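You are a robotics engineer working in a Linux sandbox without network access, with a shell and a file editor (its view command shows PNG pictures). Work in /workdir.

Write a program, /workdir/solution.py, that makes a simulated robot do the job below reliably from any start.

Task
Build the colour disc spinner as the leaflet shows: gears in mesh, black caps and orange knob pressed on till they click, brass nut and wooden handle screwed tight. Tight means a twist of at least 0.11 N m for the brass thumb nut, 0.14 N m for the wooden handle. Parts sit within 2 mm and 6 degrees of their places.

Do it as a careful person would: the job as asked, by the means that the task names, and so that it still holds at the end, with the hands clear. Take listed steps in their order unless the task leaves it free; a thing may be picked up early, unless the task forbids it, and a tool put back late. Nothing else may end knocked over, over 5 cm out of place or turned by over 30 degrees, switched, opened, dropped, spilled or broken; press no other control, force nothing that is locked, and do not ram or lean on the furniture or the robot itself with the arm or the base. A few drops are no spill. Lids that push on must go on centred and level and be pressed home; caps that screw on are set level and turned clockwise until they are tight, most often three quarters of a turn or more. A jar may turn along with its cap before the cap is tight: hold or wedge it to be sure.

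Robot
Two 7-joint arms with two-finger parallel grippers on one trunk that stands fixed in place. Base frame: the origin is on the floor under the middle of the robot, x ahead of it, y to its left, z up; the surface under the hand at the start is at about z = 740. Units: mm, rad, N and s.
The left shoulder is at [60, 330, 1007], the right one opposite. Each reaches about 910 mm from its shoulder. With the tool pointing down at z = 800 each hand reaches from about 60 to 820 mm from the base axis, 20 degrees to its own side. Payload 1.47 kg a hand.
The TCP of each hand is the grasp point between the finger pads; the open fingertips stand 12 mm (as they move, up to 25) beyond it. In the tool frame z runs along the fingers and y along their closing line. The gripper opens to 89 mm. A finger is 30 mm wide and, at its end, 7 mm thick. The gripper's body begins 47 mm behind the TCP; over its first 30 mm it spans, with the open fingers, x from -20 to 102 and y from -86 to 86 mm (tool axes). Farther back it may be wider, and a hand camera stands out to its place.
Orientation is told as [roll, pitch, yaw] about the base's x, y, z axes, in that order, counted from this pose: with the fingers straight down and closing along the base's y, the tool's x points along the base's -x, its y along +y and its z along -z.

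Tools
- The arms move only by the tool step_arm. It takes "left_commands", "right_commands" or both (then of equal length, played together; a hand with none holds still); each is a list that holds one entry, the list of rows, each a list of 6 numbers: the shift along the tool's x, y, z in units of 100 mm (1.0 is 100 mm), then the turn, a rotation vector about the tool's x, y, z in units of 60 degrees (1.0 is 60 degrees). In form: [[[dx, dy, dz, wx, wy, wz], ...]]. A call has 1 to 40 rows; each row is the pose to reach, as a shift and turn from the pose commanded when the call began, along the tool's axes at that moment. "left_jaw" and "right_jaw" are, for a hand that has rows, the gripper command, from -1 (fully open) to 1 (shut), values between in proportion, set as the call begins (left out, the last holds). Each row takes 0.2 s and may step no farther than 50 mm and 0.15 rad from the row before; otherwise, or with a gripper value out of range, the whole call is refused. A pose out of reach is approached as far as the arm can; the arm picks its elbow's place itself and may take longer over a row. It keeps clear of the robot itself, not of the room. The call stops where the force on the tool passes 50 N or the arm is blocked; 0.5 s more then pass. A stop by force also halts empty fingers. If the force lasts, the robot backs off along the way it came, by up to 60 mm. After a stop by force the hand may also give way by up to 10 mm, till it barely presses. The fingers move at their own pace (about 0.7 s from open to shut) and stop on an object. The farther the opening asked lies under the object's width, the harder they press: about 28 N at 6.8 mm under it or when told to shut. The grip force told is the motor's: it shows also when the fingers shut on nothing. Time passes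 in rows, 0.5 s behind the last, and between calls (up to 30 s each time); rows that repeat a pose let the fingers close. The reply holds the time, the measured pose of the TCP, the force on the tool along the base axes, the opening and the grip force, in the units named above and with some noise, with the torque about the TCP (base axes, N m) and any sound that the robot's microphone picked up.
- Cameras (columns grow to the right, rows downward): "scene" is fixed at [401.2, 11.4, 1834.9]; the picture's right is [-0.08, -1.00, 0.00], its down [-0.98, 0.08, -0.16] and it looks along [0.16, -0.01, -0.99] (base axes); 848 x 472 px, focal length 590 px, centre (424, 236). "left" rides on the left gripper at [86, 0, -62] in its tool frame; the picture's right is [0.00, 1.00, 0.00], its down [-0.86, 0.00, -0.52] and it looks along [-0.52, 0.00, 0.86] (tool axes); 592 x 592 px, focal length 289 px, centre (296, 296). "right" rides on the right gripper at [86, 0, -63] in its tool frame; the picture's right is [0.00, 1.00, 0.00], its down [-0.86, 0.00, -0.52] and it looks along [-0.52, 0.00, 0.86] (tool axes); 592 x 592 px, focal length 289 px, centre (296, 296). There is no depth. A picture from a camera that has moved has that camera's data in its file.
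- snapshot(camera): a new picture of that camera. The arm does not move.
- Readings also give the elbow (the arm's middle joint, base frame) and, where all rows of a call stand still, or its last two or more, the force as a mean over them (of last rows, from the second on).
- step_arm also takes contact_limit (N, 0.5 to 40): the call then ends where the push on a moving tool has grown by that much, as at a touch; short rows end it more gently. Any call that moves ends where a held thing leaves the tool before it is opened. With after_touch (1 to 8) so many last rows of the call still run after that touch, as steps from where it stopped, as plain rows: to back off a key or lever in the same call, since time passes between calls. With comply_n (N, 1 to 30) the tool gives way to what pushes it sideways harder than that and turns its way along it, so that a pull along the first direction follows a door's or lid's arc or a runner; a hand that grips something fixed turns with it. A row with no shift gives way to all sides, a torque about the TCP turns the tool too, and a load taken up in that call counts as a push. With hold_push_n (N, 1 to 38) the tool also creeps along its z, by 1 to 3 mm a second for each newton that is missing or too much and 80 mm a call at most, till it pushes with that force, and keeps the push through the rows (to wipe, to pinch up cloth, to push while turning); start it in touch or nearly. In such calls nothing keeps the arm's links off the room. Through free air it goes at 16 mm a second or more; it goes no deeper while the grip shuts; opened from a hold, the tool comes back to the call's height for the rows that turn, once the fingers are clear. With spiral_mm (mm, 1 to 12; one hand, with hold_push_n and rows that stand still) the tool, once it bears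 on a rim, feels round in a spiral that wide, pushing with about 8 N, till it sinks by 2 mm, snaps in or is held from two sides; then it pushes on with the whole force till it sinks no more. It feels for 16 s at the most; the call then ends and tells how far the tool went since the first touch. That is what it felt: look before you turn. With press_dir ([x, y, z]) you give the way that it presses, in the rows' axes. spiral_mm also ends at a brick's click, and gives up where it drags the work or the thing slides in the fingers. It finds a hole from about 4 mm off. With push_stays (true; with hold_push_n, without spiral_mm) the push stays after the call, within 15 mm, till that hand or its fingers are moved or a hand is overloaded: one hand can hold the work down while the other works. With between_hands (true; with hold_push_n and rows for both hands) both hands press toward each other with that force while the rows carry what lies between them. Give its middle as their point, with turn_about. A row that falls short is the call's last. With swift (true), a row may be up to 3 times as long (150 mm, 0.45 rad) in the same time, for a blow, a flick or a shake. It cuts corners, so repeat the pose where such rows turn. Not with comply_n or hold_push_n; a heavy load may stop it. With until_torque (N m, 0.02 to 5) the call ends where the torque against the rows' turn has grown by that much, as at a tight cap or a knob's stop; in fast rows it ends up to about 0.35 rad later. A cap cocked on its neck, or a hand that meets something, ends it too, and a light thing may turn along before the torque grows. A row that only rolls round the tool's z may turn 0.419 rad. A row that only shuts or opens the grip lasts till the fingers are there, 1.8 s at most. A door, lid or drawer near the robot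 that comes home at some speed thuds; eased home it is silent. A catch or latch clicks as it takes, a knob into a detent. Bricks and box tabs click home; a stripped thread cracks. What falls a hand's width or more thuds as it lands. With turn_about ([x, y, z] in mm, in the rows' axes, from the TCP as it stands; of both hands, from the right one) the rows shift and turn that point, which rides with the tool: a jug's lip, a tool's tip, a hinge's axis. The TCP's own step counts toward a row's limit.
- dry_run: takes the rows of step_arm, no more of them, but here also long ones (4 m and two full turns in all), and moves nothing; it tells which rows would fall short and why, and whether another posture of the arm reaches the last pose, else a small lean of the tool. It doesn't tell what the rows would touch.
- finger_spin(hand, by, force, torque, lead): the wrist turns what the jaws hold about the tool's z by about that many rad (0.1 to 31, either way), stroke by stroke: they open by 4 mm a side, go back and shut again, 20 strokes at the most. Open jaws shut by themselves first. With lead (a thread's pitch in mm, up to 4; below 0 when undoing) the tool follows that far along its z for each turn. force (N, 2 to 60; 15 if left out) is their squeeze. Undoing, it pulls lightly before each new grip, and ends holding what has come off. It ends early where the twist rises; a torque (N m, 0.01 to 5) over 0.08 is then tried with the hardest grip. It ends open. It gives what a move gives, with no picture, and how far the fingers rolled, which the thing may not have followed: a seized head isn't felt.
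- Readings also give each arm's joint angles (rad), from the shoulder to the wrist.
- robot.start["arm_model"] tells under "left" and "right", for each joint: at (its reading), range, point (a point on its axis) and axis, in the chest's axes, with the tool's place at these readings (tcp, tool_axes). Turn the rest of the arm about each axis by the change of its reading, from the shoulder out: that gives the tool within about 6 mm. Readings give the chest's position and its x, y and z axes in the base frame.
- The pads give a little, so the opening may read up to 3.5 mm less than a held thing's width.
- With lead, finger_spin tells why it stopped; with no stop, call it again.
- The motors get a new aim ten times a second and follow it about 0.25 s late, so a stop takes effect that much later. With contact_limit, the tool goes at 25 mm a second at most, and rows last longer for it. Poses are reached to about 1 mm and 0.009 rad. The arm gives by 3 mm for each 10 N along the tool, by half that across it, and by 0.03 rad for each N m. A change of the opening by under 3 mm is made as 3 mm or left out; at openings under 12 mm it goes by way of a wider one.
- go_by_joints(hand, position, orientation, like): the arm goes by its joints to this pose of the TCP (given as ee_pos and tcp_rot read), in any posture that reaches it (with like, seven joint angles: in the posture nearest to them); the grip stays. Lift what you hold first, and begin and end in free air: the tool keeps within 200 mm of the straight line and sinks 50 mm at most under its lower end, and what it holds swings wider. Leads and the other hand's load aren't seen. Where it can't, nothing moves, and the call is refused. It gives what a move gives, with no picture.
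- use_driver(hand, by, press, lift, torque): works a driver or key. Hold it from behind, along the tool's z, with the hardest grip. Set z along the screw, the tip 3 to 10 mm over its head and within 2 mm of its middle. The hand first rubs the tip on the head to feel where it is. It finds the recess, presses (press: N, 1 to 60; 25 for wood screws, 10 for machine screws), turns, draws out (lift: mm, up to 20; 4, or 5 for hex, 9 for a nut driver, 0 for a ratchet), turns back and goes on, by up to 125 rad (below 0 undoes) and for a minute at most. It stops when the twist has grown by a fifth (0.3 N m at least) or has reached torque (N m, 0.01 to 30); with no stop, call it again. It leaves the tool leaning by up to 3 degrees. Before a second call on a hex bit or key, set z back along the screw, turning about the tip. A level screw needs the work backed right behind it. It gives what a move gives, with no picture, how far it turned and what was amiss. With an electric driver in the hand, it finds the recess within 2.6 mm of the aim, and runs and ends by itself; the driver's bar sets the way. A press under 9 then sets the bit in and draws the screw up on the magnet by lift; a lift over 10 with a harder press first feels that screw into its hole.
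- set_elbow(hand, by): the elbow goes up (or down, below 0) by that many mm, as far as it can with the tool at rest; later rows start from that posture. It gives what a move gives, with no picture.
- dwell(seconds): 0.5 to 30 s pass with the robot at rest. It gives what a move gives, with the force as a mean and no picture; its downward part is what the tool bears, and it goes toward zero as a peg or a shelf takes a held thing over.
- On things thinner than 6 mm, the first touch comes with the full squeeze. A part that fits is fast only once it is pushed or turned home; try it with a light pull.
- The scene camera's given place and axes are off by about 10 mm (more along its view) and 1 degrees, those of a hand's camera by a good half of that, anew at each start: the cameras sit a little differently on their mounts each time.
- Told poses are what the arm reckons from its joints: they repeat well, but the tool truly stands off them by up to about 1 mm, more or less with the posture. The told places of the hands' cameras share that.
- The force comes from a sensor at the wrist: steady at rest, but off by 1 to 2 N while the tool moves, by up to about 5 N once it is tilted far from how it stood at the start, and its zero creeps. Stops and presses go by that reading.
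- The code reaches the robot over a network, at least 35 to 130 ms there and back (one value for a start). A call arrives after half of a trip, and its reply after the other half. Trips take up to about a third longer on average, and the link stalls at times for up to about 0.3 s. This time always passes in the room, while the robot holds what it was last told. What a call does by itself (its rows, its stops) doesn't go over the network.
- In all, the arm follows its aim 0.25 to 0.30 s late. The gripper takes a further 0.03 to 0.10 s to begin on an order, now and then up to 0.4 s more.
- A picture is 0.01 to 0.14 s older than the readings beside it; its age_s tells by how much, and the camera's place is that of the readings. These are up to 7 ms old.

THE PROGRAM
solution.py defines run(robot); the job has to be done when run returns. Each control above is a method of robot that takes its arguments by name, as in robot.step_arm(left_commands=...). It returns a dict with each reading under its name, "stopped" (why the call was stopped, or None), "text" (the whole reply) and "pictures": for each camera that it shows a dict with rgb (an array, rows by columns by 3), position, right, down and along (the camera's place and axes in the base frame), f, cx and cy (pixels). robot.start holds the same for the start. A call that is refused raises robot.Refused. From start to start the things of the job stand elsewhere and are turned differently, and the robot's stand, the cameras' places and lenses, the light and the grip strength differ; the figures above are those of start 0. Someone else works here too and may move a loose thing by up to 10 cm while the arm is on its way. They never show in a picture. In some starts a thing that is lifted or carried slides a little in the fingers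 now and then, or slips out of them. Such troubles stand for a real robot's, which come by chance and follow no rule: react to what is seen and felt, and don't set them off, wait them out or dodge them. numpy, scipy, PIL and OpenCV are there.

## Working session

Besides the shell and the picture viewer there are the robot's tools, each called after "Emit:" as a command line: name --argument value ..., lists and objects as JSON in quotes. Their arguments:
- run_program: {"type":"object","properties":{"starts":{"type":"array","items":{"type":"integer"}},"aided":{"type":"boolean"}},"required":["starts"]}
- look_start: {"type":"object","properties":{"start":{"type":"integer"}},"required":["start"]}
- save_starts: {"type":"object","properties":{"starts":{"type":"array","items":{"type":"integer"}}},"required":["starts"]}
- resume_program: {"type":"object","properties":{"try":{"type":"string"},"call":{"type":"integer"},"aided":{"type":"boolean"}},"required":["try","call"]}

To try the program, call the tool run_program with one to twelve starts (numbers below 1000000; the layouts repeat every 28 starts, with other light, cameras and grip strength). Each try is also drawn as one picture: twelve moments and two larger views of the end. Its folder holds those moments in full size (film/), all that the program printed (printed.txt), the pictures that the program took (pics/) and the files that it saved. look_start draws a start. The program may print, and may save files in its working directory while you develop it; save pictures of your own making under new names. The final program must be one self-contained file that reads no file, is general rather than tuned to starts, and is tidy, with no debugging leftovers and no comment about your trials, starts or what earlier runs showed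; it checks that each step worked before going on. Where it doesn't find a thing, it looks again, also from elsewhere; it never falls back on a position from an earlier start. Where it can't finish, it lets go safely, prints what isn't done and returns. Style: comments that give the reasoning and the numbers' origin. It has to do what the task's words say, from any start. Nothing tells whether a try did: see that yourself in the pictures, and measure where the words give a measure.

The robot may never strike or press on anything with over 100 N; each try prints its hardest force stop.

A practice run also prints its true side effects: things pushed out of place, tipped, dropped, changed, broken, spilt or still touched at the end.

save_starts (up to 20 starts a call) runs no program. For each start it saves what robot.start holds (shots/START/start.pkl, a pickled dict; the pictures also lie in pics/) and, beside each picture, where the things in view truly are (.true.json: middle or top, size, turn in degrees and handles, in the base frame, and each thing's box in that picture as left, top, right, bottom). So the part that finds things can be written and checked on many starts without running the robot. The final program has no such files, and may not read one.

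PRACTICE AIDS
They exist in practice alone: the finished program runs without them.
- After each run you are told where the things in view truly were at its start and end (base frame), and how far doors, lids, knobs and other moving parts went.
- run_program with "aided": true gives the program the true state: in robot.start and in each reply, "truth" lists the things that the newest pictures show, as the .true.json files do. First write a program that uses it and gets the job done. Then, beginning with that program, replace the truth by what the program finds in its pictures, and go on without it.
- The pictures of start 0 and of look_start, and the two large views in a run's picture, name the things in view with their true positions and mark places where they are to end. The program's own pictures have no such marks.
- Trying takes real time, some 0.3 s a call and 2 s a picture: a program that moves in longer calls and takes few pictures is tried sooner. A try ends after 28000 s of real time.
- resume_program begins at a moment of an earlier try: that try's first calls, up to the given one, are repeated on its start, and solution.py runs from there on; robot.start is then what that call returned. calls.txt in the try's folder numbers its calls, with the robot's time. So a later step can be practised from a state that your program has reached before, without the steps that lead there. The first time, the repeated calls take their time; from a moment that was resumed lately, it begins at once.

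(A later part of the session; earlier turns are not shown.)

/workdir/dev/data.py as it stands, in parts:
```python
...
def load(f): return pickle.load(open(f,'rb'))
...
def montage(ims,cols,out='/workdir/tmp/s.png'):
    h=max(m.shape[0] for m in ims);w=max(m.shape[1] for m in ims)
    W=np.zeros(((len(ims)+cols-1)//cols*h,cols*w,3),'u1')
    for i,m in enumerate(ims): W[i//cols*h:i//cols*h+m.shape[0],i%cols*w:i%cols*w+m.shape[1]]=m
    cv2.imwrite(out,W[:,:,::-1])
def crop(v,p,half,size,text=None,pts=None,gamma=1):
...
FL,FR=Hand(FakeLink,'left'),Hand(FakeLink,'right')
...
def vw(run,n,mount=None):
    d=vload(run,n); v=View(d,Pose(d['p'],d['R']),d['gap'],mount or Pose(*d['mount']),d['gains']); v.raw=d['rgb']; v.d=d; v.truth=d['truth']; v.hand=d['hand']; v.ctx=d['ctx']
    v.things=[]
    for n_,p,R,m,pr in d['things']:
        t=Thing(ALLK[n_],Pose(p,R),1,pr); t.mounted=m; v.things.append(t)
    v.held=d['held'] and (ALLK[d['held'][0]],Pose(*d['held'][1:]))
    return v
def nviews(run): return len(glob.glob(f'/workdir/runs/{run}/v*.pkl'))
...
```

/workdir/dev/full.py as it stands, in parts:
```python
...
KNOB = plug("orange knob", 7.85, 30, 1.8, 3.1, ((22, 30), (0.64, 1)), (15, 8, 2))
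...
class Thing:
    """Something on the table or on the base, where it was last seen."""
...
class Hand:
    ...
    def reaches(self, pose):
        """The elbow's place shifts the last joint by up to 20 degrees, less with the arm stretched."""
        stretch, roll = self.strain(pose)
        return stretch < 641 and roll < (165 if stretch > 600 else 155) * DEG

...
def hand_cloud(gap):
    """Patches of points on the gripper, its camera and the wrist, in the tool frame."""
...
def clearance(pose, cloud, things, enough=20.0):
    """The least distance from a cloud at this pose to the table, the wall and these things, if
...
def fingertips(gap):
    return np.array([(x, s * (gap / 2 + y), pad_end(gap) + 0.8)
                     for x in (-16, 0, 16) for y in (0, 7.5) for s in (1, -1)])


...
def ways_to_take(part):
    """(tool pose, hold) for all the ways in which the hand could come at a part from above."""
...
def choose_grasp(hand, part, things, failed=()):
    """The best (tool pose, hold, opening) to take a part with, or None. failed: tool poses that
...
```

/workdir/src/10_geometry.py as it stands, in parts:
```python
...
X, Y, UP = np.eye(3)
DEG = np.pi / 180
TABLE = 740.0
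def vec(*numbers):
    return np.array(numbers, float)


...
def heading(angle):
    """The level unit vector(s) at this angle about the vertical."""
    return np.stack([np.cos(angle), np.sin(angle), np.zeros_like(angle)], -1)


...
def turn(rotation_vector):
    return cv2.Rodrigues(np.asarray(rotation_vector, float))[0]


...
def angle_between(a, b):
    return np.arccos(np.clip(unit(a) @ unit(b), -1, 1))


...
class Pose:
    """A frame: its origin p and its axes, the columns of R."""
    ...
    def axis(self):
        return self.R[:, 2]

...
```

Emit:
run_program --starts '[23,24,26,27,30,38,44,62]' --aided true

```text
start 23: the program ran to its end; ended at 1074 s after 447 calls; force stops 0; side effects: none; picture: runs/023_start23/film.png
truly, at the start (base frame, mm): spinner base middle [670.0, -50.0, 793.0], turned -90.0 degrees; short white spacer middle [673.0, 306.0, 761.0], turned 172.0 degrees; short white spacer middle [605.0, 282.0, 750.0], turned 97.0 degrees; tall grey spacer middle [715.0, 197.0, 766.0], turned -84.0 degrees; yellow double gear middle [813.0, 148.0, 771.0], turned -110.0 degrees; green pinion middle [622.0, 181.0, 787.0], turned -68.0 degrees; red crank gear middle [829.0, 283.0, 767.0], turned 106.0 degrees; rainbow disc middle [770.0, -298.0, 763.0], turned -90.0 degrees; black axle cap middle [663.0, -328.0, 763.0], turned 140.0 degrees; black axle cap middle [625.0, -309.0, 763.0], turned -160.0 degrees; orange crank knob middle [782.0, -390.0, 764.0], turned -118.0 degrees; brass thumb nut middle [635.0, -224.0, 763.0], turned 180.0 degrees; wooden handle middle [587.0, -435.0, 753.0], turned -176.0 degrees; disc parts board middle [730.0, -338.0, 748.0], turned -90.0 degrees
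truly, at the end (base frame, mm): spinner base middle [369.0, -3.0, 793.0], turned 91.0 degrees; short white spacer middle [367.0, 79.0, 767.0], turned 169.0 degrees; yellow double gear middle [368.0, 25.0, 787.0], turned 85.0 degrees; green pinion middle [367.0, 80.0, 803.0], turned -131.0 degrees; red crank gear middle [370.0, -38.0, 793.0], turned -3.0 degrees; rainbow disc middle [367.0, 79.0, 827.0], turned -41.0 degrees; black axle cap middle [368.0, 25.0, 810.0], turned 159.0 degrees; black axle cap middle [370.0, -38.0, 810.0], turned -123.0 degrees; orange crank knob middle [338.0, -36.0, 805.0], turned 40.0 degrees; brass thumb nut middle [367.0, 80.0, 843.0], turned -130.0 degrees; wooden handle middle [372.0, -125.0, 800.0], turned 7.0 degrees; gear parts board middle [733.0, 268.0, 748.0], turned -97.0 degrees; disc parts board middle [730.0, -338.0, 748.0], turned -90.0 degrees
yellow double gear on the middle axle: it isn't at [370. 261. 755.]
The spinner is built.
wooden handle 198 0.73 [-0.1 -0.1 -0.1]
tall grey spacer 0 0.0 [0. 0. 0.]
short white spacer 0 0.0 [0. 0. 0.]
short white spacer 19 0.62 [ 0.1 -0.1  0.1]
yellow double gear 158 0.58 [-0.1 -0.1 -0.2]
green pinion 199 0.53 [-0.1 -0.3 -0.2]
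red crank gear 284 0.78 [ 0.1 -0.3 -0.3]
black cap 97 0.61 [-0.1 -0.2 -0.3]
black cap 68 0.69 [-0.1 -0.1 -0.4]
orange knob 133 0.8 [ 0.1 -0.2 -0.4]
rainbow disc 353 0.81 [-0.2 -0.6  0.1]
brass nut 185 0.69 [-0.2 -0.5 -0.2]

start 24: the program ran to its end; ended at 1849 s after 842 calls; force stops 0; side effects: none; picture: runs/023_start24/film.png
truly, at the start (base frame, mm): spinner base middle [639.0, 168.0, 793.0], turned 1.0 degrees; short white spacer middle [799.0, 336.0, 750.0], turned 105.0 degrees; short white spacer middle [565.0, 348.0, 761.0], turned -89.0 degrees; tall grey spacer middle [610.0, 346.0, 766.0], turned 18.0 degrees; yellow double gear middle [693.0, 336.0, 771.0], turned 86.0 degrees; green pinion middle [606.0, 289.0, 787.0], turned 160.0 degrees; red crank gear middle [702.0, 455.0, 767.0], turned -81.0 degrees; rainbow disc middle [675.0, -74.0, 763.0], turned -170.0 degrees; black axle cap middle [696.0, -185.0, 763.0], turned 34.0 degrees; black axle cap middle [584.0, -128.0, 763.0], turned 88.0 degrees; orange crank knob middle [644.0, -177.0, 764.0], turned 64.0 degrees; brass thumb nut middle [704.0, -252.0, 763.0], turned -94.0 degrees; wooden handle middle [790.0, -190.0, 769.0], turned 118.0 degrees; disc parts board middle [683.0, -141.0, 748.0], turned -84.0 degrees; gear parts board middle [667.0, 394.0, 748.0], turned -81.0 degrees; blue cloth middle [661.0, -408.0, 766.0], its own corners [[783.0, -405.0, 745.0], [675.0, -445.0, 745.0], [540.0, -435.0, 764.0], [673.0, -415.0, 792.0]], 20% lying open
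truly, at the end (base frame, mm): spinner base middle [369.0, 0.0, 793.0], turned 89.0 degrees; short white spacer middle [370.0, 28.0, 767.0], turned -116.0 degrees; tall grey spacer middle [369.0, -36.0, 772.0], turned 60.0 degrees; yellow double gear middle [397.0, 95.0, 803.0], turned 4.0 degrees; green pinion middle [606.0, 289.0, 787.0], turned 160.0 degrees; red crank gear middle [702.0, 455.0, 767.0], turned -81.0 degrees; rainbow disc middle [675.0, -74.0, 763.0], turned -170.0 degrees; black axle cap middle [696.0, -185.0, 763.0], turned 34.0 degrees; black axle cap middle [584.0, -128.0, 763.0], turned 88.0 degrees; orange crank knob middle [644.0, -177.0, 764.0], turned 64.0 degrees; brass thumb nut middle [704.0, -252.0, 763.0], turned -94.0 degrees; wooden handle middle [368.0, -122.0, 800.0], turned -143.0 degrees; blue cloth middle [661.0, -408.0, 766.0], its own corners [[783.0, -405.0, 745.0], [675.0, -445.0, 745.0], [540.0, -435.0, 764.0], [673.0, -415.0, 792.0]], 20% lying open; gear parts board middle [667.0, 394.0, 748.0], turned -81.0 degrees; grey tray middle [685.0, -435.0, 752.0], turned -180.0 degrees; orange t-shirt middle [695.0, 655.0, 746.0], its own corners (two of the hem, then the upper outer ends) [[861.0, 779.0, 742.0], [528.0, 779.0, 742.0], [626.0, 676.0, 745.0], [763.0, 672.0, 745.0]], the middle of its top edge [695.0, 755.0, 746.0], 49% lying open
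base: the left hand was stopped on its way: stopped in row 17 (left hand): the held thing left the tool; the commanded pose is now the measured one
yellow double gear on the middle axle: the left hand was stopped on its way: stopped in row 29 (left hand): the held thing left the tool; the commanded pose is now the measured one
yellow double gear on the middle axle: it isn't at [374.  88. 783.]
yellow double gear on the middle axle: it isn't at [379.  86. 794.]
yellow double gear on the middle axle: it is nowhere to be seen
yellow double gear on the middle axle: it is nowhere to be seen
yellow double gear on the middle axle: it is nowhere to be seen
yellow double gear on the middle axle: it is nowhere to be seen
yellow double gear on the middle axle: it is nowhere to be seen
yellow double gear on the middle axle: it is nowhere to be seen
yellow double gear on the middle axle: it is nowhere to be seen
yellow double gear on the middle axle: it isn't at [374.  88. 777.]
yellow double gear on the middle axle: it is nowhere to be seen
yellow double gear on the middle axle: it is nowhere to be seen
yellow double gear on the middle axle: it isn't at [382.  88. 796.]
yellow double gear on the middle axle: it is nowhere to be seen
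yellow double gear on the middle axle: it is nowhere to be seen
yellow double gear on the middle axle: it is nowhere to be seen
yellow double gear on the middle axle: it is nowhere to be seen
yellow double gear on the middle axle: it is nowhere to be seen
yellow double gear on the middle axle: it is nowhere to be seen
Stopped: yellow double gear on the middle axle could not be done. Not done: yellow double gear on the middle axle, green pinion on the long axle, red crank gear on the first axle, black cap on the first axle, black cap on the middle axle, orange knob on the crank pin, rainbow disc on the long axle, brass nut on the long axle.

start 26: the program ran to its end; ended at 968 s after 369 calls; force stops 0; side effects: none; picture: runs/023_start26/film.png
truly, at the start (base frame, mm): spinner base middle [630.0, -67.0, 793.0], turned -153.0 degrees; short white spacer middle [648.0, 239.0, 761.0], turned -94.0 degrees; short white spacer middle [667.0, 188.0, 761.0], turned 53.0 degrees; tall grey spacer middle [544.0, 269.0, 750.0], turned 120.0 degrees; yellow double gear middle [575.0, 208.0, 771.0], turned -85.0 degrees; green pinion middle [610.0, 125.0, 787.0], turned 122.0 degrees; red crank gear middle [762.0, 264.0, 767.0], turned -149.0 degrees; rainbow disc middle [702.0, -368.0, 763.0], turned 13.0 degrees; black axle cap middle [583.0, -373.0, 763.0], turned 150.0 degrees; black axle cap middle [690.0, -501.0, 763.0], turned 111.0 degrees; orange crank knob middle [584.0, -498.0, 764.0], turned -135.0 degrees; brass thumb nut middle [643.0, -487.0, 763.0], turned -100.0 degrees; wooden handle middle [579.0, -429.0, 769.0], turned -54.0 degrees; disc parts board middle [677.0, -388.0, 748.0], turned -85.0 degrees; blue cloth middle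 [661.0, -609.0, 766.0], its own corners [[783.0, -605.0, 745.0], [675.0, -645.0, 745.0], [540.0, -635.0, 764.0], [673.0, -615.0, 792.0]], 20% lying open; spinner leaflet middle [910.0, -138.0, 873.0], turned -90.0 degrees
truly, at the end (base frame, mm): spinner base middle [368.0, -1.0, 793.0], turned 91.0 degrees; short white spacer middle [368.0, 82.0, 767.0], turned 66.0 degrees; yellow double gear middle [368.0, 28.0, 787.0], turned -149.0 degrees; green pinion middle [367.0, 82.0, 803.0], turned 58.0 degrees; red crank gear middle [368.0, -36.0, 793.0], turned 175.0 degrees; rainbow disc middle [368.0, 81.0, 827.0], turned 58.0 degrees; black axle cap middle [369.0, -36.0, 810.0], turned 141.0 degrees; black axle cap middle [368.0, 28.0, 810.0], turned 144.0 degrees; orange crank knob middle [400.0, -38.0, 805.0], turned 133.0 degrees; brass thumb nut middle [368.0, 82.0, 843.0], turned 10.0 degrees; wooden handle middle [369.0, -123.0, 800.0], turned -36.0 degrees; gear parts board middle [684.0, 208.0, 748.0], turned -87.0 degrees; disc parts board middle [677.0, -388.0, 748.0], turned -85.0 degrees; orange t-shirt middle [695.0, 455.0, 746.0], its own corners (two of the hem, then the upper outer ends) [[861.0, 579.0, 742.0], [529.0, 579.0, 742.0], [626.0, 476.0, 745.0], [764.0, 471.0, 745.0]], the middle of its top edge [695.0, 555.0, 746.0], 49% lying open
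The spinner is built.
wooden handle 246 0.7 [-0.   0.2  0.2]
tall grey spacer 0 0.0 [0. 0. 0.]
short white spacer 0 0.0 [0. 0. 0.]
short white spacer 19 0.52 [ 0.   0.1 -0.1]
yellow double gear 176 0.58 [0.2 0.1 0.4]
green pinion 200 0.58 [-0.1  0.1  0.2]
red crank gear 274 0.74 [0.  0.2 0.2]
black cap 93 0.63 [0.1 0.1 0.4]
black cap 67 0.6 [0.1 0.2 0.5]
orange knob 134 0.73 [-0.2  0.2  0.1]
rainbow disc 358 0.83 [-0.1  0.2  0.5]
brass nut 185 0.7 [-0.1  0.3  0.1]

start 27: the program ran to its end; ended at 1029 s after 420 calls; force stops 0; side effects: none; picture: runs/023_start27/film.png
truly, at the start (base frame, mm): spinner base middle [581.0, 45.0, 793.0], turned -165.0 degrees; short white spacer middle [735.0, 263.0, 761.0], turned 78.0 degrees; short white spacer middle [514.0, 280.0, 750.0], turned -88.0 degrees; tall grey spacer middle [643.0, 336.0, 766.0], turned 148.0 degrees; yellow double gear middle [697.0, 195.0, 771.0], turned -179.0 degrees; green pinion middle [616.0, 470.0, 760.0], turned 179.0 degrees; red crank gear middle [736.0, 365.0, 767.0], turned -1.0 degrees; rainbow disc middle [670.0, -248.0, 763.0], turned -90.0 degrees; black axle cap middle [559.0, -231.0, 763.0], turned -103.0 degrees; black axle cap middle [588.0, -267.0, 763.0], turned 65.0 degrees; orange crank knob middle [640.0, -402.0, 764.0], turned 85.0 degrees; brass thumb nut middle [630.0, -160.0, 754.0], turned 72.0 degrees; wooden handle middle [537.0, -370.0, 769.0], turned 75.0 degrees; disc parts board middle [630.0, -288.0, 748.0], turned -90.0 degrees; gear parts board middle [637.0, 285.0, 748.0], turned -88.0 degrees
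truly, at the end (base frame, mm): spinner base middle [366.0, -2.0, 793.0], turned 90.0 degrees; short white spacer middle [365.0, 80.0, 767.0], turned 36.0 degrees; yellow double gear middle [366.0, 26.0, 787.0], turned 165.0 degrees; green pinion middle [365.0, 80.0, 803.0], turned -25.0 degrees; red crank gear middle [366.0, -37.0, 793.0], turned -1.0 degrees; rainbow disc middle [365.0, 80.0, 827.0], turned 66.0 degrees; black axle cap middle [366.0, -37.0, 810.0], turned -36.0 degrees; black axle cap middle [365.0, 26.0, 810.0], turned 128.0 degrees; orange crank knob middle [334.0, -37.0, 805.0], turned -33.0 degrees; brass thumb nut middle [365.0, 80.0, 843.0], turned -148.0 degrees; wooden handle middle [367.0, -124.0, 800.0], turned -160.0 degrees; disc parts board middle [630.0, -288.0, 748.0], turned -90.0 degrees; gear parts board middle [637.0, 285.0, 748.0], turned -88.0 degrees; blue cloth middle [611.0, -509.0, 766.0], its own corners [[733.0, -505.0, 745.0], [625.0, -545.0, 745.0], [490.0, -535.0, 764.0], [623.0, -515.0, 792.0]], 20% lying open; grey tray middle [635.0, -535.0, 752.0], turned 180.0 degrees; orange t-shirt middle [645.0, 555.0, 746.0], its own corners (two of the hem, then the upper outer ends) [[811.0, 679.0, 742.0], [479.0, 679.0, 742.0], [576.0, 576.0, 745.0], [714.0, 571.0, 745.0]], the middle of its top edge [645.0, 655.0, 746.0], 49% lying open
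yellow double gear on the middle axle: it isn't at [696. 195. 770.]
The spinner is built.
wooden handle 248 0.63 [-0.   0.3  0.5]
tall grey spacer 0 0.0 [0. 0. 0.]
short white spacer 0 0.0 [0. 0. 0.]
short white spacer 21 0.63 [ 0.  0. -0.]
yellow double gear 174 0.51 [-0.1  0.2  0.4]
green pinion 199 0.41 [-0.1 -0.1 -0. ]
red crank gear 277 0.63 [0.2 0.1 0.3]
black cap 89 0.64 [-0.   0.2  0.5]
black cap 67 0.36 [-0.  0. -0.]
orange knob 132 0.75 [0.2 0.4 0.4]
rainbow disc 216 0.77 [-0.2 -0.1  0.6]
brass nut 93 0.65 [ 0. -0. -0.]

start 30: the program ran to its end; ended at 1884 s after 950 calls; force stops 0; side effects: none; picture: runs/023_start30/film.png
truly, at the start (base frame, mm): spinner base middle [670.0, -46.0, 793.0], turned 110.0 degrees; short white spacer middle [543.0, 325.0, 745.0], turned 55.0 degrees; short white spacer middle [573.0, 285.0, 761.0], turned 33.0 degrees; tall grey spacer middle [696.0, 185.0, 766.0], turned -117.0 degrees; yellow double gear middle [766.0, 184.0, 771.0], turned 3.0 degrees; green pinion middle [608.0, 155.0, 787.0], turned 45.0 degrees; red crank gear middle [686.0, 344.0, 767.0], turned -93.0 degrees; rainbow disc middle [720.0, -298.0, 763.0], turned -90.0 degrees; black axle cap middle [585.0, -230.0, 763.0], turned -172.0 degrees; black axle cap middle [684.0, -377.0, 763.0], turned -176.0 degrees; orange crank knob middle [777.0, -468.0, 748.0], turned -103.0 degrees; brass thumb nut middle [715.0, -446.0, 763.0], turned -19.0 degrees; wooden handle middle [666.0, -446.0, 769.0], turned 59.0 degrees; gear parts board middle [680.0, 238.0, 748.0], turned -90.0 degrees; disc parts board middle [680.0, -338.0, 748.0], turned -90.0 degrees
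truly, at the end (base frame, mm): spinner base middle [371.0, -4.0, 793.0], turned 90.0 degrees; short white spacer middle [370.0, 79.0, 767.0], turned 7.0 degrees; yellow double gear middle [370.0, 24.0, 787.0], turned -42.0 degrees; green pinion middle [371.0, 79.0, 803.0], turned -7.0 degrees; red crank gear middle [370.0, -39.0, 793.0], turned 178.0 degrees; rainbow disc middle [721.0, -278.0, 763.0], turned -91.0 degrees; black axle cap middle [370.0, -39.0, 810.0], turned -61.0 degrees; black axle cap middle [371.0, 25.0, 810.0], turned -53.0 degrees; orange crank knob middle [370.0, -260.0, 748.0], turned 10.0 degrees; brass thumb nut middle [715.0, -426.0, 763.0], turned -20.0 degrees; wooden handle middle [370.0, -126.0, 800.0], turned -165.0 degrees; blue cloth middle [661.0, -580.0, 766.0], its own corners [[783.0, -576.0, 745.0], [676.0, -617.0, 745.0], [541.0, -608.0, 764.0], [673.0, -587.0, 792.0]], 20% lying open; orange t-shirt middle [695.0, 505.0, 746.0], its own corners (two of the hem, then the upper outer ends) [[861.0, 629.0, 742.0], [528.0, 629.0, 742.0], [626.0, 526.0, 745.0], [763.0, 522.0, 745.0]], the middle of its top edge [695.0, 605.0, 746.0], 49% lying open; disc parts board middle [681.0, -317.0, 748.0], turned -91.0 degrees; grey tray middle [686.0, -607.0, 752.0], turned -180.0 degrees; gear parts board middle [680.0, 238.0, 748.0], turned -90.0 degrees
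Stopped: orange knob on the crank pin could not be done. Not done: orange knob on the crank pin, rainbow disc on the long axle, brass nut on the long axle.

start 38: the program ran to its end; ended at 972 s after 395 calls; force stops 0; side effects: none; picture: runs/023_start38/film.png
truly, at the start (base frame, mm): spinner base middle [638.0, 96.0, 793.0], turned 168.0 degrees; short white spacer middle [586.0, 541.0, 745.0], turned -30.0 degrees; short white spacer middle [613.0, 379.0, 761.0], turned -94.0 degrees; tall grey spacer middle [646.0, 539.0, 750.0], turned -39.0 degrees; yellow double gear middle [758.0, 301.0, 771.0], turned 16.0 degrees; green pinion middle [614.0, 451.0, 787.0], turned -173.0 degrees; red crank gear middle [588.0, 300.0, 767.0], turned -180.0 degrees; rainbow disc middle [717.0, -132.0, 763.0], turned -94.0 degrees; black axle cap middle [589.0, -67.0, 763.0], turned 97.0 degrees; black axle cap middle [577.0, -132.0, 763.0], turned -124.0 degrees; orange crank knob middle [639.0, -292.0, 756.0], turned 177.0 degrees; brass thumb nut middle [758.0, -268.0, 763.0], turned -44.0 degrees; wooden handle middle [624.0, -149.0, 769.0], turned -157.0 degrees; gear parts board middle [678.0, 382.0, 748.0], turned -93.0 degrees; disc parts board middle [674.0, -169.0, 748.0], turned -94.0 degrees
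truly, at the end (base frame, mm): spinner base middle [370.0, -2.0, 793.0], turned 89.0 degrees; short white spacer middle [371.0, 80.0, 767.0], turned -89.0 degrees; yellow double gear middle [370.0, 26.0, 787.0], turned 22.0 degrees; green pinion middle [371.0, 80.0, 803.0], turned -170.0 degrees; red crank gear middle [369.0, -37.0, 793.0], turned 177.0 degrees; rainbow disc middle [371.0, 80.0, 827.0], turned 10.0 degrees; black axle cap middle [370.0, 26.0, 810.0], turned 129.0 degrees; black axle cap middle [369.0, -37.0, 810.0], turned -105.0 degrees; orange crank knob middle [401.0, -39.0, 805.0], turned -75.0 degrees; brass thumb nut middle [371.0, 81.0, 843.0], turned 11.0 degrees; wooden handle middle [368.0, -124.0, 800.0], turned -164.0 degrees; blue cloth middle [661.0, -408.0, 766.0], its own corners [[783.0, -405.0, 745.0], [675.0, -445.0, 745.0], [540.0, -435.0, 764.0], [673.0, -415.0, 792.0]], 20% lying open; disc parts board middle [674.0, -169.0, 748.0], turned -94.0 degrees; gear parts board middle [678.0, 382.0, 748.0], turned -93.0 degrees; grey tray middle [685.0, -435.0, 752.0], turned -180.0 degrees
green pinion on the long axle: the left hand was stopped on its way: stopped in row 10 (left hand): the held thing left the tool; the commanded pose is now the measured one
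The spinner is built.
wooden handle 247 0.59 [-0.2  0.4  0.3]
tall grey spacer 0 0.0 [0. 0. 0.]
short white spacer 0 0.0 [0. 0. 0.]
short white spacer 19 0.31 [ 0.   0.1 -0.1]
yellow double gear 172 0.52 [-0.1  0.2  0.5]
green pinion 199 0.45 [-0.1  0.1 -0.1]
red crank gear 267 0.57 [-0.2  0.2  0.2]
black cap 94 0.56 [-0.1  0.3  0. ]
black cap 63 0.51 [-0.3 -0.  -0. ]
orange knob 133 0.59 [-0.4  0.4  0.3]
rainbow disc 359 0.61 [-0.   0.2  0.4]
brass nut 185 0.58 [ 0.1  0.1 -0.4]

start 44: the program ran to its end; ended at 1136 s after 477 calls; force stops 0; side effects: none; picture: runs/023_start44/film.png
truly, at the start (base frame, mm): spinner base middle [651.0, -149.0, 793.0], turned 171.0 degrees; short white spacer middle [642.0, 253.0, 761.0], turned -36.0 degrees; short white spacer middle [657.0, 160.0, 761.0], turned -54.0 degrees; tall grey spacer middle [588.0, 256.0, 766.0], turned 115.0 degrees; yellow double gear middle [746.0, 82.0, 771.0], turned 56.0 degrees; green pinion middle [589.0, 136.0, 787.0], turned 105.0 degrees; red crank gear middle [778.0, 245.0, 767.0], turned -173.0 degrees; rainbow disc middle [692.0, -321.0, 763.0], turned -95.0 degrees; black axle cap middle [813.0, -361.0, 749.0], turned -59.0 degrees; black axle cap middle [599.0, -277.0, 763.0], turned 99.0 degrees; orange crank knob middle [783.0, -399.0, 764.0], turned -131.0 degrees; brass thumb nut middle [645.0, -484.0, 763.0], turned 46.0 degrees; wooden handle middle [737.0, -434.0, 769.0], turned 9.0 degrees; disc parts board middle [676.0, -385.0, 748.0], turned -87.0 degrees; blue cloth middle [661.0, -609.0, 766.0], its own corners [[783.0, -605.0, 745.0], [675.0, -645.0, 745.0], [540.0, -635.0, 764.0], [673.0, -615.0, 792.0]], 20% lying open; grey tray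 middle [685.0, -635.0, 752.0], turned 180.0 degrees
truly, at the end (base frame, mm): spinner base middle [368.0, -3.0, 793.0], turned 91.0 degrees; short white spacer middle [367.0, 79.0, 767.0], turned -91.0 degrees; yellow double gear middle [368.0, 25.0, 787.0], turned -53.0 degrees; green pinion middle [367.0, 80.0, 803.0], turned 23.0 degrees; red crank gear middle [369.0, -38.0, 793.0], turned -9.0 degrees; rainbow disc middle [367.0, 80.0, 827.0], turned -68.0 degrees; black axle cap middle [367.0, 25.0, 810.0], turned 122.0 degrees; black axle cap middle [368.0, -38.0, 810.0], turned -165.0 degrees; orange crank knob middle [337.0, -33.0, 805.0], turned 45.0 degrees; brass thumb nut middle [366.0, 80.0, 843.0], turned -174.0 degrees; wooden handle middle [370.0, -125.0, 800.0], turned 149.0 degrees; gear parts board middle [684.0, 186.0, 748.0], turned -95.0 degrees; disc parts board middle [676.0, -385.0, 748.0], turned -87.0 degrees; orange t-shirt middle [695.0, 455.0, 746.0], its own corners (two of the hem, then the upper outer ends) [[861.0, 579.0, 742.0], [529.0, 579.0, 742.0], [626.0, 476.0, 745.0], [764.0, 471.0, 745.0]], the middle of its top edge [695.0, 555.0, 746.0], 49% lying open
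wooden handle on the stud: it doesn't look as expected from over the grasp
wooden handle on the stud: it isn't at [ 737. -434.  769.]
black cap on the middle axle: the right hand was stopped on its way: stopped in row 14 (right hand): the held thing left the tool; the commanded pose is now the measured one
The spinner is built.
wooden handle 247 0.64 [0.  0.1 0.1]
tall grey spacer 0 0.0 [0. 0. 0.]
short white spacer 0 0.0 [0. 0. 0.]
short white spacer 19 0.6 [-0.   0.1 -0.1]
yellow double gear 168 0.48 [ 0.  -0.  -0.1]
green pinion 198 0.52 [0.1 0.1 0. ]
red crank gear 270 0.66 [ 0.2  0.1 -0.2]
black cap 91 0.57 [ 0.1  0.2 -0.2]
black cap 66 0.56 [0.1 0.  0.1]
orange knob 133 0.7 [ 0.2  0.3 -0.4]
rainbow disc 360 0.74 [0.  0.1 0.2]
brass nut 186 0.67 [-0.2  0.1 -0.2]

start 62: the program ran to its end; ended at 994 s after 391 calls; force stops 0; side effects: none; picture: runs/023_start62/film.png
truly, at the start (base frame, mm): spinner base middle [602.0, -141.0, 793.0], turned 13.0 degrees; short white spacer middle [544.0, 281.0, 745.0], turned -18.0 degrees; short white spacer middle [566.0, 204.0, 750.0], turned 119.0 degrees; tall grey spacer middle [644.0, 296.0, 766.0], turned 107.0 degrees; yellow double gear middle [692.0, 96.0, 771.0], turned -62.0 degrees; green pinion middle [503.0, 81.0, 755.0], turned 75.0 degrees; red crank gear middle [743.0, 264.0, 767.0], turned -37.0 degrees; rainbow disc middle [714.0, -349.0, 763.0], turned -89.0 degrees; black axle cap middle [526.0, -313.0, 747.0], turned -114.0 degrees; black axle cap middle [568.0, -399.0, 763.0], turned 142.0 degrees; orange crank knob middle [577.0, -459.0, 764.0], turned 122.0 degrees; brass thumb nut middle [689.0, -484.0, 763.0], turned 97.0 degrees; wooden handle middle [550.0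, -501.0, 753.0], turned -154.0 degrees; gear parts board middle [686.0, 193.0, 748.0], turned -90.0 degrees; disc parts board middle [675.0, -390.0, 748.0], turned -89.0 degrees
truly, at the end (base frame, mm): spinner base middle [343.0, -3.0, 793.0], turned 91.0 degrees; short white spacer middle [341.0, 79.0, 767.0], turned 90.0 degrees; yellow double gear middle [342.0, 25.0, 787.0], turned -80.0 degrees; green pinion middle [341.0, 79.0, 803.0], turned 109.0 degrees; red crank gear middle [344.0, -39.0, 793.0], turned -10.0 degrees; rainbow disc middle [341.0, 79.0, 827.0], turned 19.0 degrees; black axle cap middle [343.0, -38.0, 810.0], turned 110.0 degrees; black axle cap middle [342.0, 25.0, 810.0], turned -63.0 degrees; orange crank knob middle [312.0, -33.0, 805.0], turned 8.0 degrees; brass thumb nut middle [341.0, 79.0, 843.0], turned -142.0 degrees; wooden handle middle [345.0, -125.0, 800.0], turned -116.0 degrees; gear parts board middle [687.0, 193.0, 748.0], turned -90.0 degrees; disc parts board middle [675.0, -390.0, 748.0], turned -89.0 degrees; orange t-shirt middle [695.0, 455.0, 746.0], its own corners (two of the hem, then the upper outer ends) [[861.0, 579.0, 742.0], [528.0, 579.0, 742.0], [626.0, 476.0, 745.0], [763.0, 472.0, 745.0]], the middle of its top edge [695.0, 555.0, 746.0], 49% lying open
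The spinner is built.
wooden handle 240 0.68 [0.1 0.1 0.2]
tall grey spacer 0 0.0 [0. 0. 0.]
short white spacer 0 0.0 [0. 0. 0.]
short white spacer 19 0.54 [ 0.2 -0.   0. ]
yellow double gear 174 0.54 [-0.1  0.1  0.2]
green pinion 201 0.55 [ 0.1 -0.1  0.2]
red crank gear 278 0.53 [ 0.2 -0.1  0.1]
black cap 92 0.71 [-0.1 -0.1  0.2]
black cap 63 0.53 [ 0.2 -0.  -0.1]
orange knob 131 0.78 [ 0.5  0.3 -0.1]
rainbow disc 359 0.8 [ 0.  -0.1  0.5]
brass nut 184 0.67 [ 0.2 -0.1  0.1]
```

```bash
cd /workdir; W=230 dev/lg 023_start30 | sed -n '/orange knob on the/,$p' | grep -v "^.\{14,16\} inspect" | head -44; cat > tmp/a.py <<'EOF'
from data import *
run='023_start24'
ims=[]
for i in range(nviews(run)):
    d=load(f'/workdir/runs/{run}/v{i:03d}.pkl')
    if d['ctx']=='inspect':
        q=[q for q in d['truth'] if 'yellow' in q['name']]
        if q and q[0]['centre'][0]<450 and q[0]['centre'][1]<150 and len(ims)<6:
            v=vw(run,i); print(i,q[0]['centre'],q[0]['tilt']); ims.append(crop(v,q[0]['centre'],150,380,str(i)))
montage(ims,3)
EOF
dev/py tmp/a.py
```

```text
[ 568.4 #261] attempt =========== orange knob on the crank pin
[ 568.4 #261] inspect orange knob [ 773.84 -465.74  752.66] tilt 77 az 166 yaw 37.4 s=0.47 propped
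[ 579.9 #266]   -> inspect orange knob [ 777.03 -467.65  748.34] tilt 90 az -14 yaw 76.5 s=0.55| true d=[0.03 0.35 0.34] tilt 90 yaw -103.0 foot 737.0 cpu 0.9
[ 579.9 #266] make_room orange knob [ 777.03 -467.65  748.34] tilt 90 az -14 yaw 76.5 s=0.55
[ 579.9 #266] push_away board [ 680.05 -337.15  748.  ] tilt 0 az 158 yaw 90.0 s=0.78
[ 598.9 #272] survey 
[ 631.8 #302]   -> survey 
[ 631.8 #302] inspect orange knob [ 775.73 -467.32  747.83] tilt 90 az -13 yaw 76.8 s=0.60
[ 648.0 #306]   -> inspect orange knob [ 777.13 -467.54  748.47] tilt 90 az -13 yaw 78.6 s=0.62| true d=[0.13 0.46 0.47] tilt 90 yaw -103.0 foot 737.0 cpu 0.8
[ 648.0 #306] make_room orange knob [ 777.13 -467.54  748.47] tilt 90 az -13 yaw 78.6 s=0.62
[ 648.0 #306] push_away tray [ 683.08 -585.94  752.5 ] tilt 0 az -105 yaw 0.1 s=0.74
[ 665.4 #311] survey 
[ 697.2 #340]   -> survey 
[ 697.2 #340] inspect orange knob [ 775.64 -466.71  747.81] tilt 90 az -13 yaw 76.9 s=0.52
[ 714.5 #345]   -> inspect orange knob [ 776.99 -467.86  748.45] tilt 90 az -13 yaw 77.8 s=0.61| true d=[-0.01  0.14  0.45] tilt 90 yaw -103.0 foot 737.0 cpu 0.3
[ 714.5 #345] take right [ 772.31 -466.83  769.2 ] off-vertical 5 grip [-11.95   0.    19.78] slant [1.   0.   0.09] lean -5 cost 21.0 gap 26
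[ 728.4 #352] stage {}
[ 740.1 #356] inspect orange knob [ 371.36 -260.49  748.05] tilt 90 az 100 yaw 172.4 s=0.61
[ 749.6 #361]   -> inspect orange knob [ 371.15 -260.09  748.27] tilt 90 az 100 yaw 10.1 s=0.48| true d=[ 0.15 -0.09  0.27] tilt 90 yaw 10.0 foot 737.0 cpu 0.3
[ 749.6 #361] take right [ 371.68 -263.07  769.09] off-vertical 0 grip [-12.     0.    20.82] slant [ 1.  0. -0.] lean 0.0 cost 21.0 gap 30
[ 764.1 #368] stage {}
[ 771.0 #372] inspect orange knob [ 370.2  -259.45  747.78] tilt 90 az 100 yaw -113.7 s=0.48
[ 780.0 #377]   -> inspect orange knob [ 369.77 -259.63  748.39] tilt 90 az 100 yaw 10.0 s=0.47| true d=[-0.23  0.37  0.39] tilt 90 yaw 10.0 foot 737.0 cpu 0.3
[ 780.0 #377] take right [ 370.31 -262.64  769.2 ] off-vertical 0 grip [-12.     0.    20.82] slant [ 1.  0. -0.] lean 0.0 cost 21.0 gap 30
[ 794.8 #384] stage {}
[ 801.4 #388] inspect orange knob [ 370.48 -260.41  748.39] tilt 90 az 100 yaw -46.3 s=0.47
[ 810.3 #393]   -> inspect orange knob [ 370.21 -260.18  748.16] tilt 90 az 100 yaw 10.0 s=0.45| true d=[ 0.21 -0.18  0.16] tilt 90 yaw 10.0 foot 737.0 cpu 0.3
[ 810.3 #393] take right [ 370.75 -263.22  768.97] off-vertical 0 grip [-12.     0.    20.82] slant [ 1.  0. -0.] lean 0.0 cost 21.0 gap 30
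[ 825.1 #400] stage {}
[ 831.9 #404] inspect orange knob [ 370.16 -260.    747.34] tilt 90 az 100 yaw 145.0 s=0.45
[ 841.3 #409]   -> inspect orange knob [ 368.79 -259.8   748.27] tilt 90 az 100 yaw 10.3 s=0.48| true d=[-0.21  0.2   0.27] tilt 90 yaw 10.0 foot 737.0 cpu 0.4
[ 841.3 #409] take right [ 369.33 -262.78  769.09] off-vertical 0 grip [-12.     0.    20.82] slant [ 1.  0. -0.] lean 0.0 cost 21.0 gap 30
[ 855.9 #416] stage {}
[ 862.6 #420] inspect orange knob [ 370.17 -260.41  748.06] tilt 90 az 100 yaw -170.2 s=0.48
[ 872.0 #425]   -> inspect orange knob [ 369.83 -260.32  748.25] tilt 90 az 100 yaw 10.0 s=0.47| true d=[-0.17 -0.32  0.25] tilt 90 yaw 10.0 foot 737.0 cpu 0.3
[ 872.0 #425] take right [ 370.36 -263.29  769.08] off-vertical 0 grip [-12.     0.    20.82] slant [ 1.  0. -0.] lean 0.0 cost 21.0 gap 30
[ 887.3 #432] stage {}
[ 893.9 #436] inspect orange knob [ 370.06 -260.03  747.95] tilt 90 az 100 yaw 10.2 s=0.47
[ 903.4 #441]   -> inspect orange knob [ 369.72 -259.81  748.3 ] tilt 90 az 101 yaw 10.5 s=0.45| true d=[-0.28  0.19  0.3 ] tilt 90 yaw 10.0 foot 737.0 cpu 0.4
[ 903.4 #441] take right [ 370.27 -262.81  769.12] off-vertical 0 grip [-12.     0.    20.82] slant [ 1.  0. -0.] lean 0.0 cost 21.0 gap 30
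[ 918.3 #448] stage {}
[ 925.0 #452] inspect orange knob [ 369.72 -259.8   747.5 ] tilt 90 az 100 yaw -124.8 s=0.45
[ 934.4 #457]   -> inspect orange knob [ 368.74 -260.12  748.18] tilt 90 az 101 yaw 10.5 s=0.46| true d=[-0.26 -0.12  0.18] tilt 90 yaw 10.0 foot 737.0 cpu 0.3
[ 934.4 #457] take right [ 369.29 -263.11  768.99] off-vertical 0 grip [-12.     0.    20.82] slant [ 1.  0. -0.] lean 0.0 cost 21.0 gap 30
81 [397.0, 95.0, 803.0] 69
82 [397.0, 95.0, 803.0] 69
96 [397.0, 95.0, 803.0] 69
97 [397.0, 95.0, 803.0] 69
202 [397.0, 95.0, 803.0] 69
203 [397.0, 95.0, 803.0] 69
```

View /workdir/tmp/s.png

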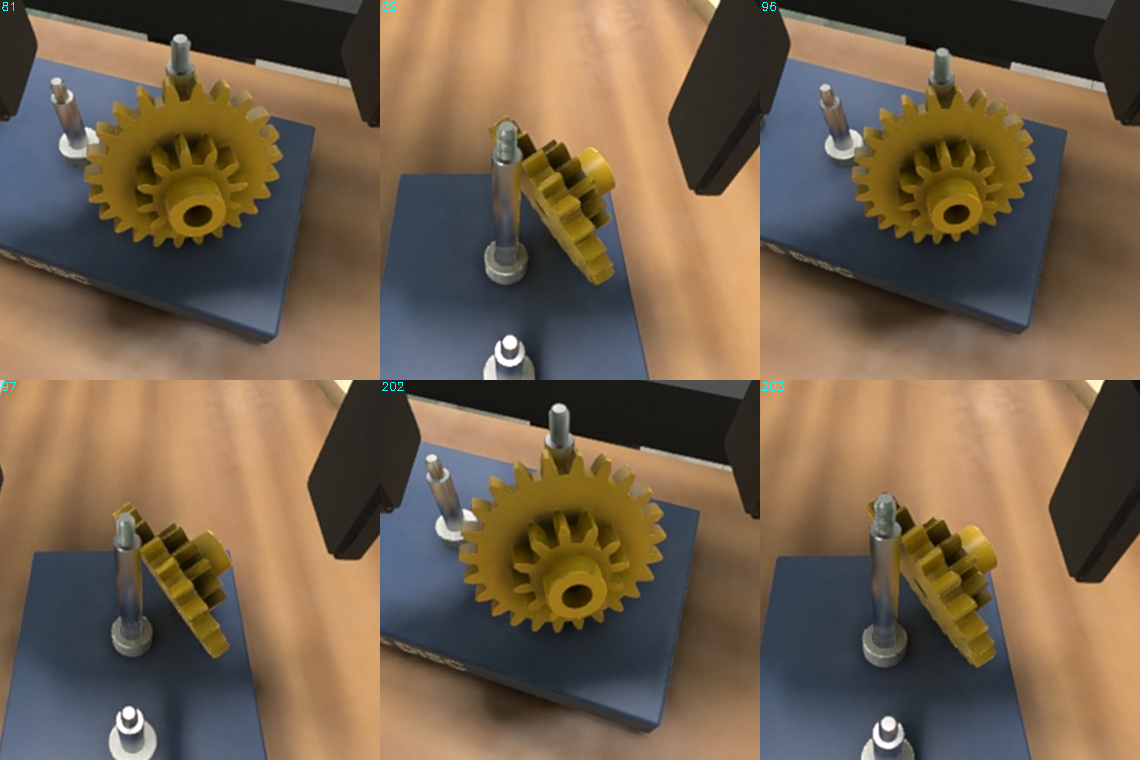

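```bash
cd /workdir && cat > tmp/a.py <<'EOF'
from data import *
for az in (100,-80):
  for z in (747.85,748.3):
    R=turn(heading(az*DEG+np.pi/2)*90*DEG); t=Thing(KNOB,Pose(vec(370,-260,z)-R@KNOB.middle,R))
    g=choose_grasp(FR,t,[t]); print(az,z,g[1].cost,g[1].grip.p,g[1].grip.axis,g[1].lean/DEG)
    W=[(h.cost,p,h) for p,h in ways_to_take(t) if h.cost<20]
    rows=[]
    for c,p,h in W:
        tip=(p@fingertips(h.width+6))[:,2].min()-TABLE
        if tip>-.5 and abs(p.R[2,1])<.01: rows.append((round(c,1),round(tip,2),round(clearance(p,hand_cloud(h.width+2),[t],1),2),round(clearance(p,hand_cloud(h.width+14),[t],5),2),FR.reaches(p),h.grip.p.round(1),round(np.arccos(-h.grip.axis[2])/DEG),round(c+4*angle_between(p.axis,-UP)**2,1)))
    for r in sorted(rows,key=lambda r:r[0])[:6]: print('   ',r)
EOF
dev/py tmp/a.py
```

```text
100 747.85 12.77385425998903 [-15.95   0.    24.64] [ 0.98  0.   -0.17] -70.0
    (np.float64(12.4), np.float64(-0.06), np.float64(-0.1), np.float64(0.22), np.True_, array([-14.7,   0. ,  30.7]), 65, np.float64(13.2))
    (np.float64(12.4), np.float64(-0.48), np.float64(-0.52), np.float64(-0.18), np.True_, array([-17.6,   0. ,  25.5]), 75, np.float64(12.6))
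    (np.float64(12.5), np.float64(-0.18), np.float64(-0.22), np.float64(0.11), np.True_, array([-17.2,   0. ,  28.6]), 70, np.float64(13.0))
    (np.float64(12.6), np.float64(-0.48), np.float64(-0.52), np.float64(-0.18), np.True_, array([-19.6,   0. ,  26. ]), 75, np.float64(12.8))
    (np.float64(12.7), np.float64(1.52), 1, np.float64(1.82), np.True_, array([-15.6,   0. ,  27. ]), 75, np.float64(13.0))
    (np.float64(12.8), np.float64(0.49), np.float64(0.45), np.float64(0.78), np.True_, array([-17.6,   0. ,  26.5]), 75, np.float64(13.0))
100 748.3 12.77385425998903 [-15.95   0.    24.64] [ 0.98  0.   -0.17] -70.0
    (np.float64(12.4), np.float64(0.39), np.float64(0.35), np.float64(0.67), np.True_, array([-14.7,   0. ,  30.7]), 65, np.float64(13.2))
    (np.float64(12.4), np.float64(-0.03), np.float64(-0.07), np.float64(0.27), np.True_, array([-17.6,   0. ,  25.5]), 75, np.float64(12.6))
    (np.float64(12.5), np.float64(0.27), np.float64(0.23), np.float64(0.56), np.True_, array([-17.2,   0. ,  28.6]), 70, np.float64(13.0))
    (np.float64(12.6), np.float64(-0.03), np.float64(-0.07), np.float64(0.27), np.True_, array([-19.6,   0. ,  26. ]), 75, np.float64(12.8))
    (np.float64(12.7), np.float64(1.97), 1, np.float64(2.27), np.True_, array([-15.6,   0. ,  27. ]), 75, np.float64(13.0))
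    (np.float64(12.8), np.float64(0.94), np.float64(0.9), np.float64(1.23), np.True_, array([-17.6,   0. ,  26.5]), 75, np.float64(13.0))
-80 747.85 12.77385425998903 [-15.95   0.    24.64] [ 0.98  0.   -0.17] -70.0
    (np.float64(12.4), np.float64(-0.06), np.float64(-0.1), np.float64(0.22), np.True_, array([-14.7,   0. ,  30.7]), 65, np.float64(13.2))
    (np.float64(12.4), np.float64(-0.48), np.float64(-0.52), np.float64(-0.18), np.True_, array([-17.6,   0. ,  25.5]), 75, np.float64(12.6))
    (np.float64(12.5), np.float64(-0.18), np.float64(-0.22), np.float64(0.11), np.True_, array([-17.2,   0. ,  28.6]), 70, np.float64(13.0))
    (np.float64(12.6), np.float64(-0.48), np.float64(-0.52), np.float64(-0.18), np.True_, array([-19.6,   0. ,  26. ]), 75, np.float64(12.8))
    (np.float64(12.7), np.float64(1.52), 1, np.float64(1.82), np.True_, array([-15.6,   0. ,  27. ]), 75, np.float64(13.0))
    (np.float64(12.8), np.float64(0.49), np.float64(0.45), np.float64(0.78), np.True_, array([-17.6,   0. ,  26.5]), 75, np.float64(13.0))
-80 748.3 12.77385425998903 [-15.95   0.    24.64] [ 0.98  0.   -0.17] -70.0
    (np.float64(12.4), np.float64(0.39), np.float64(0.35), np.float64(0.67), np.True_, array([-14.7,   0. ,  30.7]), 65, np.float64(13.2))
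    (np.float64(12.4), np.float64(-0.03), np.float64(-0.07), np.float64(0.27), np.True_, array([-17.6,   0. ,  25.5]), 75, np.float64(12.6))
    (np.float64(12.5), np.float64(0.27), np.float64(0.23), np.float64(0.56), np.True_, array([-17.2,   0. ,  28.6]), 70, np.float64(13.0))
    (np.float64(12.6), np.float64(-0.03), np.float64(-0.07), np.float64(0.27), np.True_, array([-19.6,   0. ,  26. ]), 75, np.float64(12.8))
    (np.float64(12.7), np.float64(1.97), 1, np.float64(2.27), np.True_, array([-15.6,   0. ,  27. ]), 75, np.float64(13.0))
    (np.float64(12.8), np.float64(0.94), np.float64(0.9), np.float64(1.23), np.True_, array([-17.6,   0. ,  26.5]), 75, np.float64(13.0))
```

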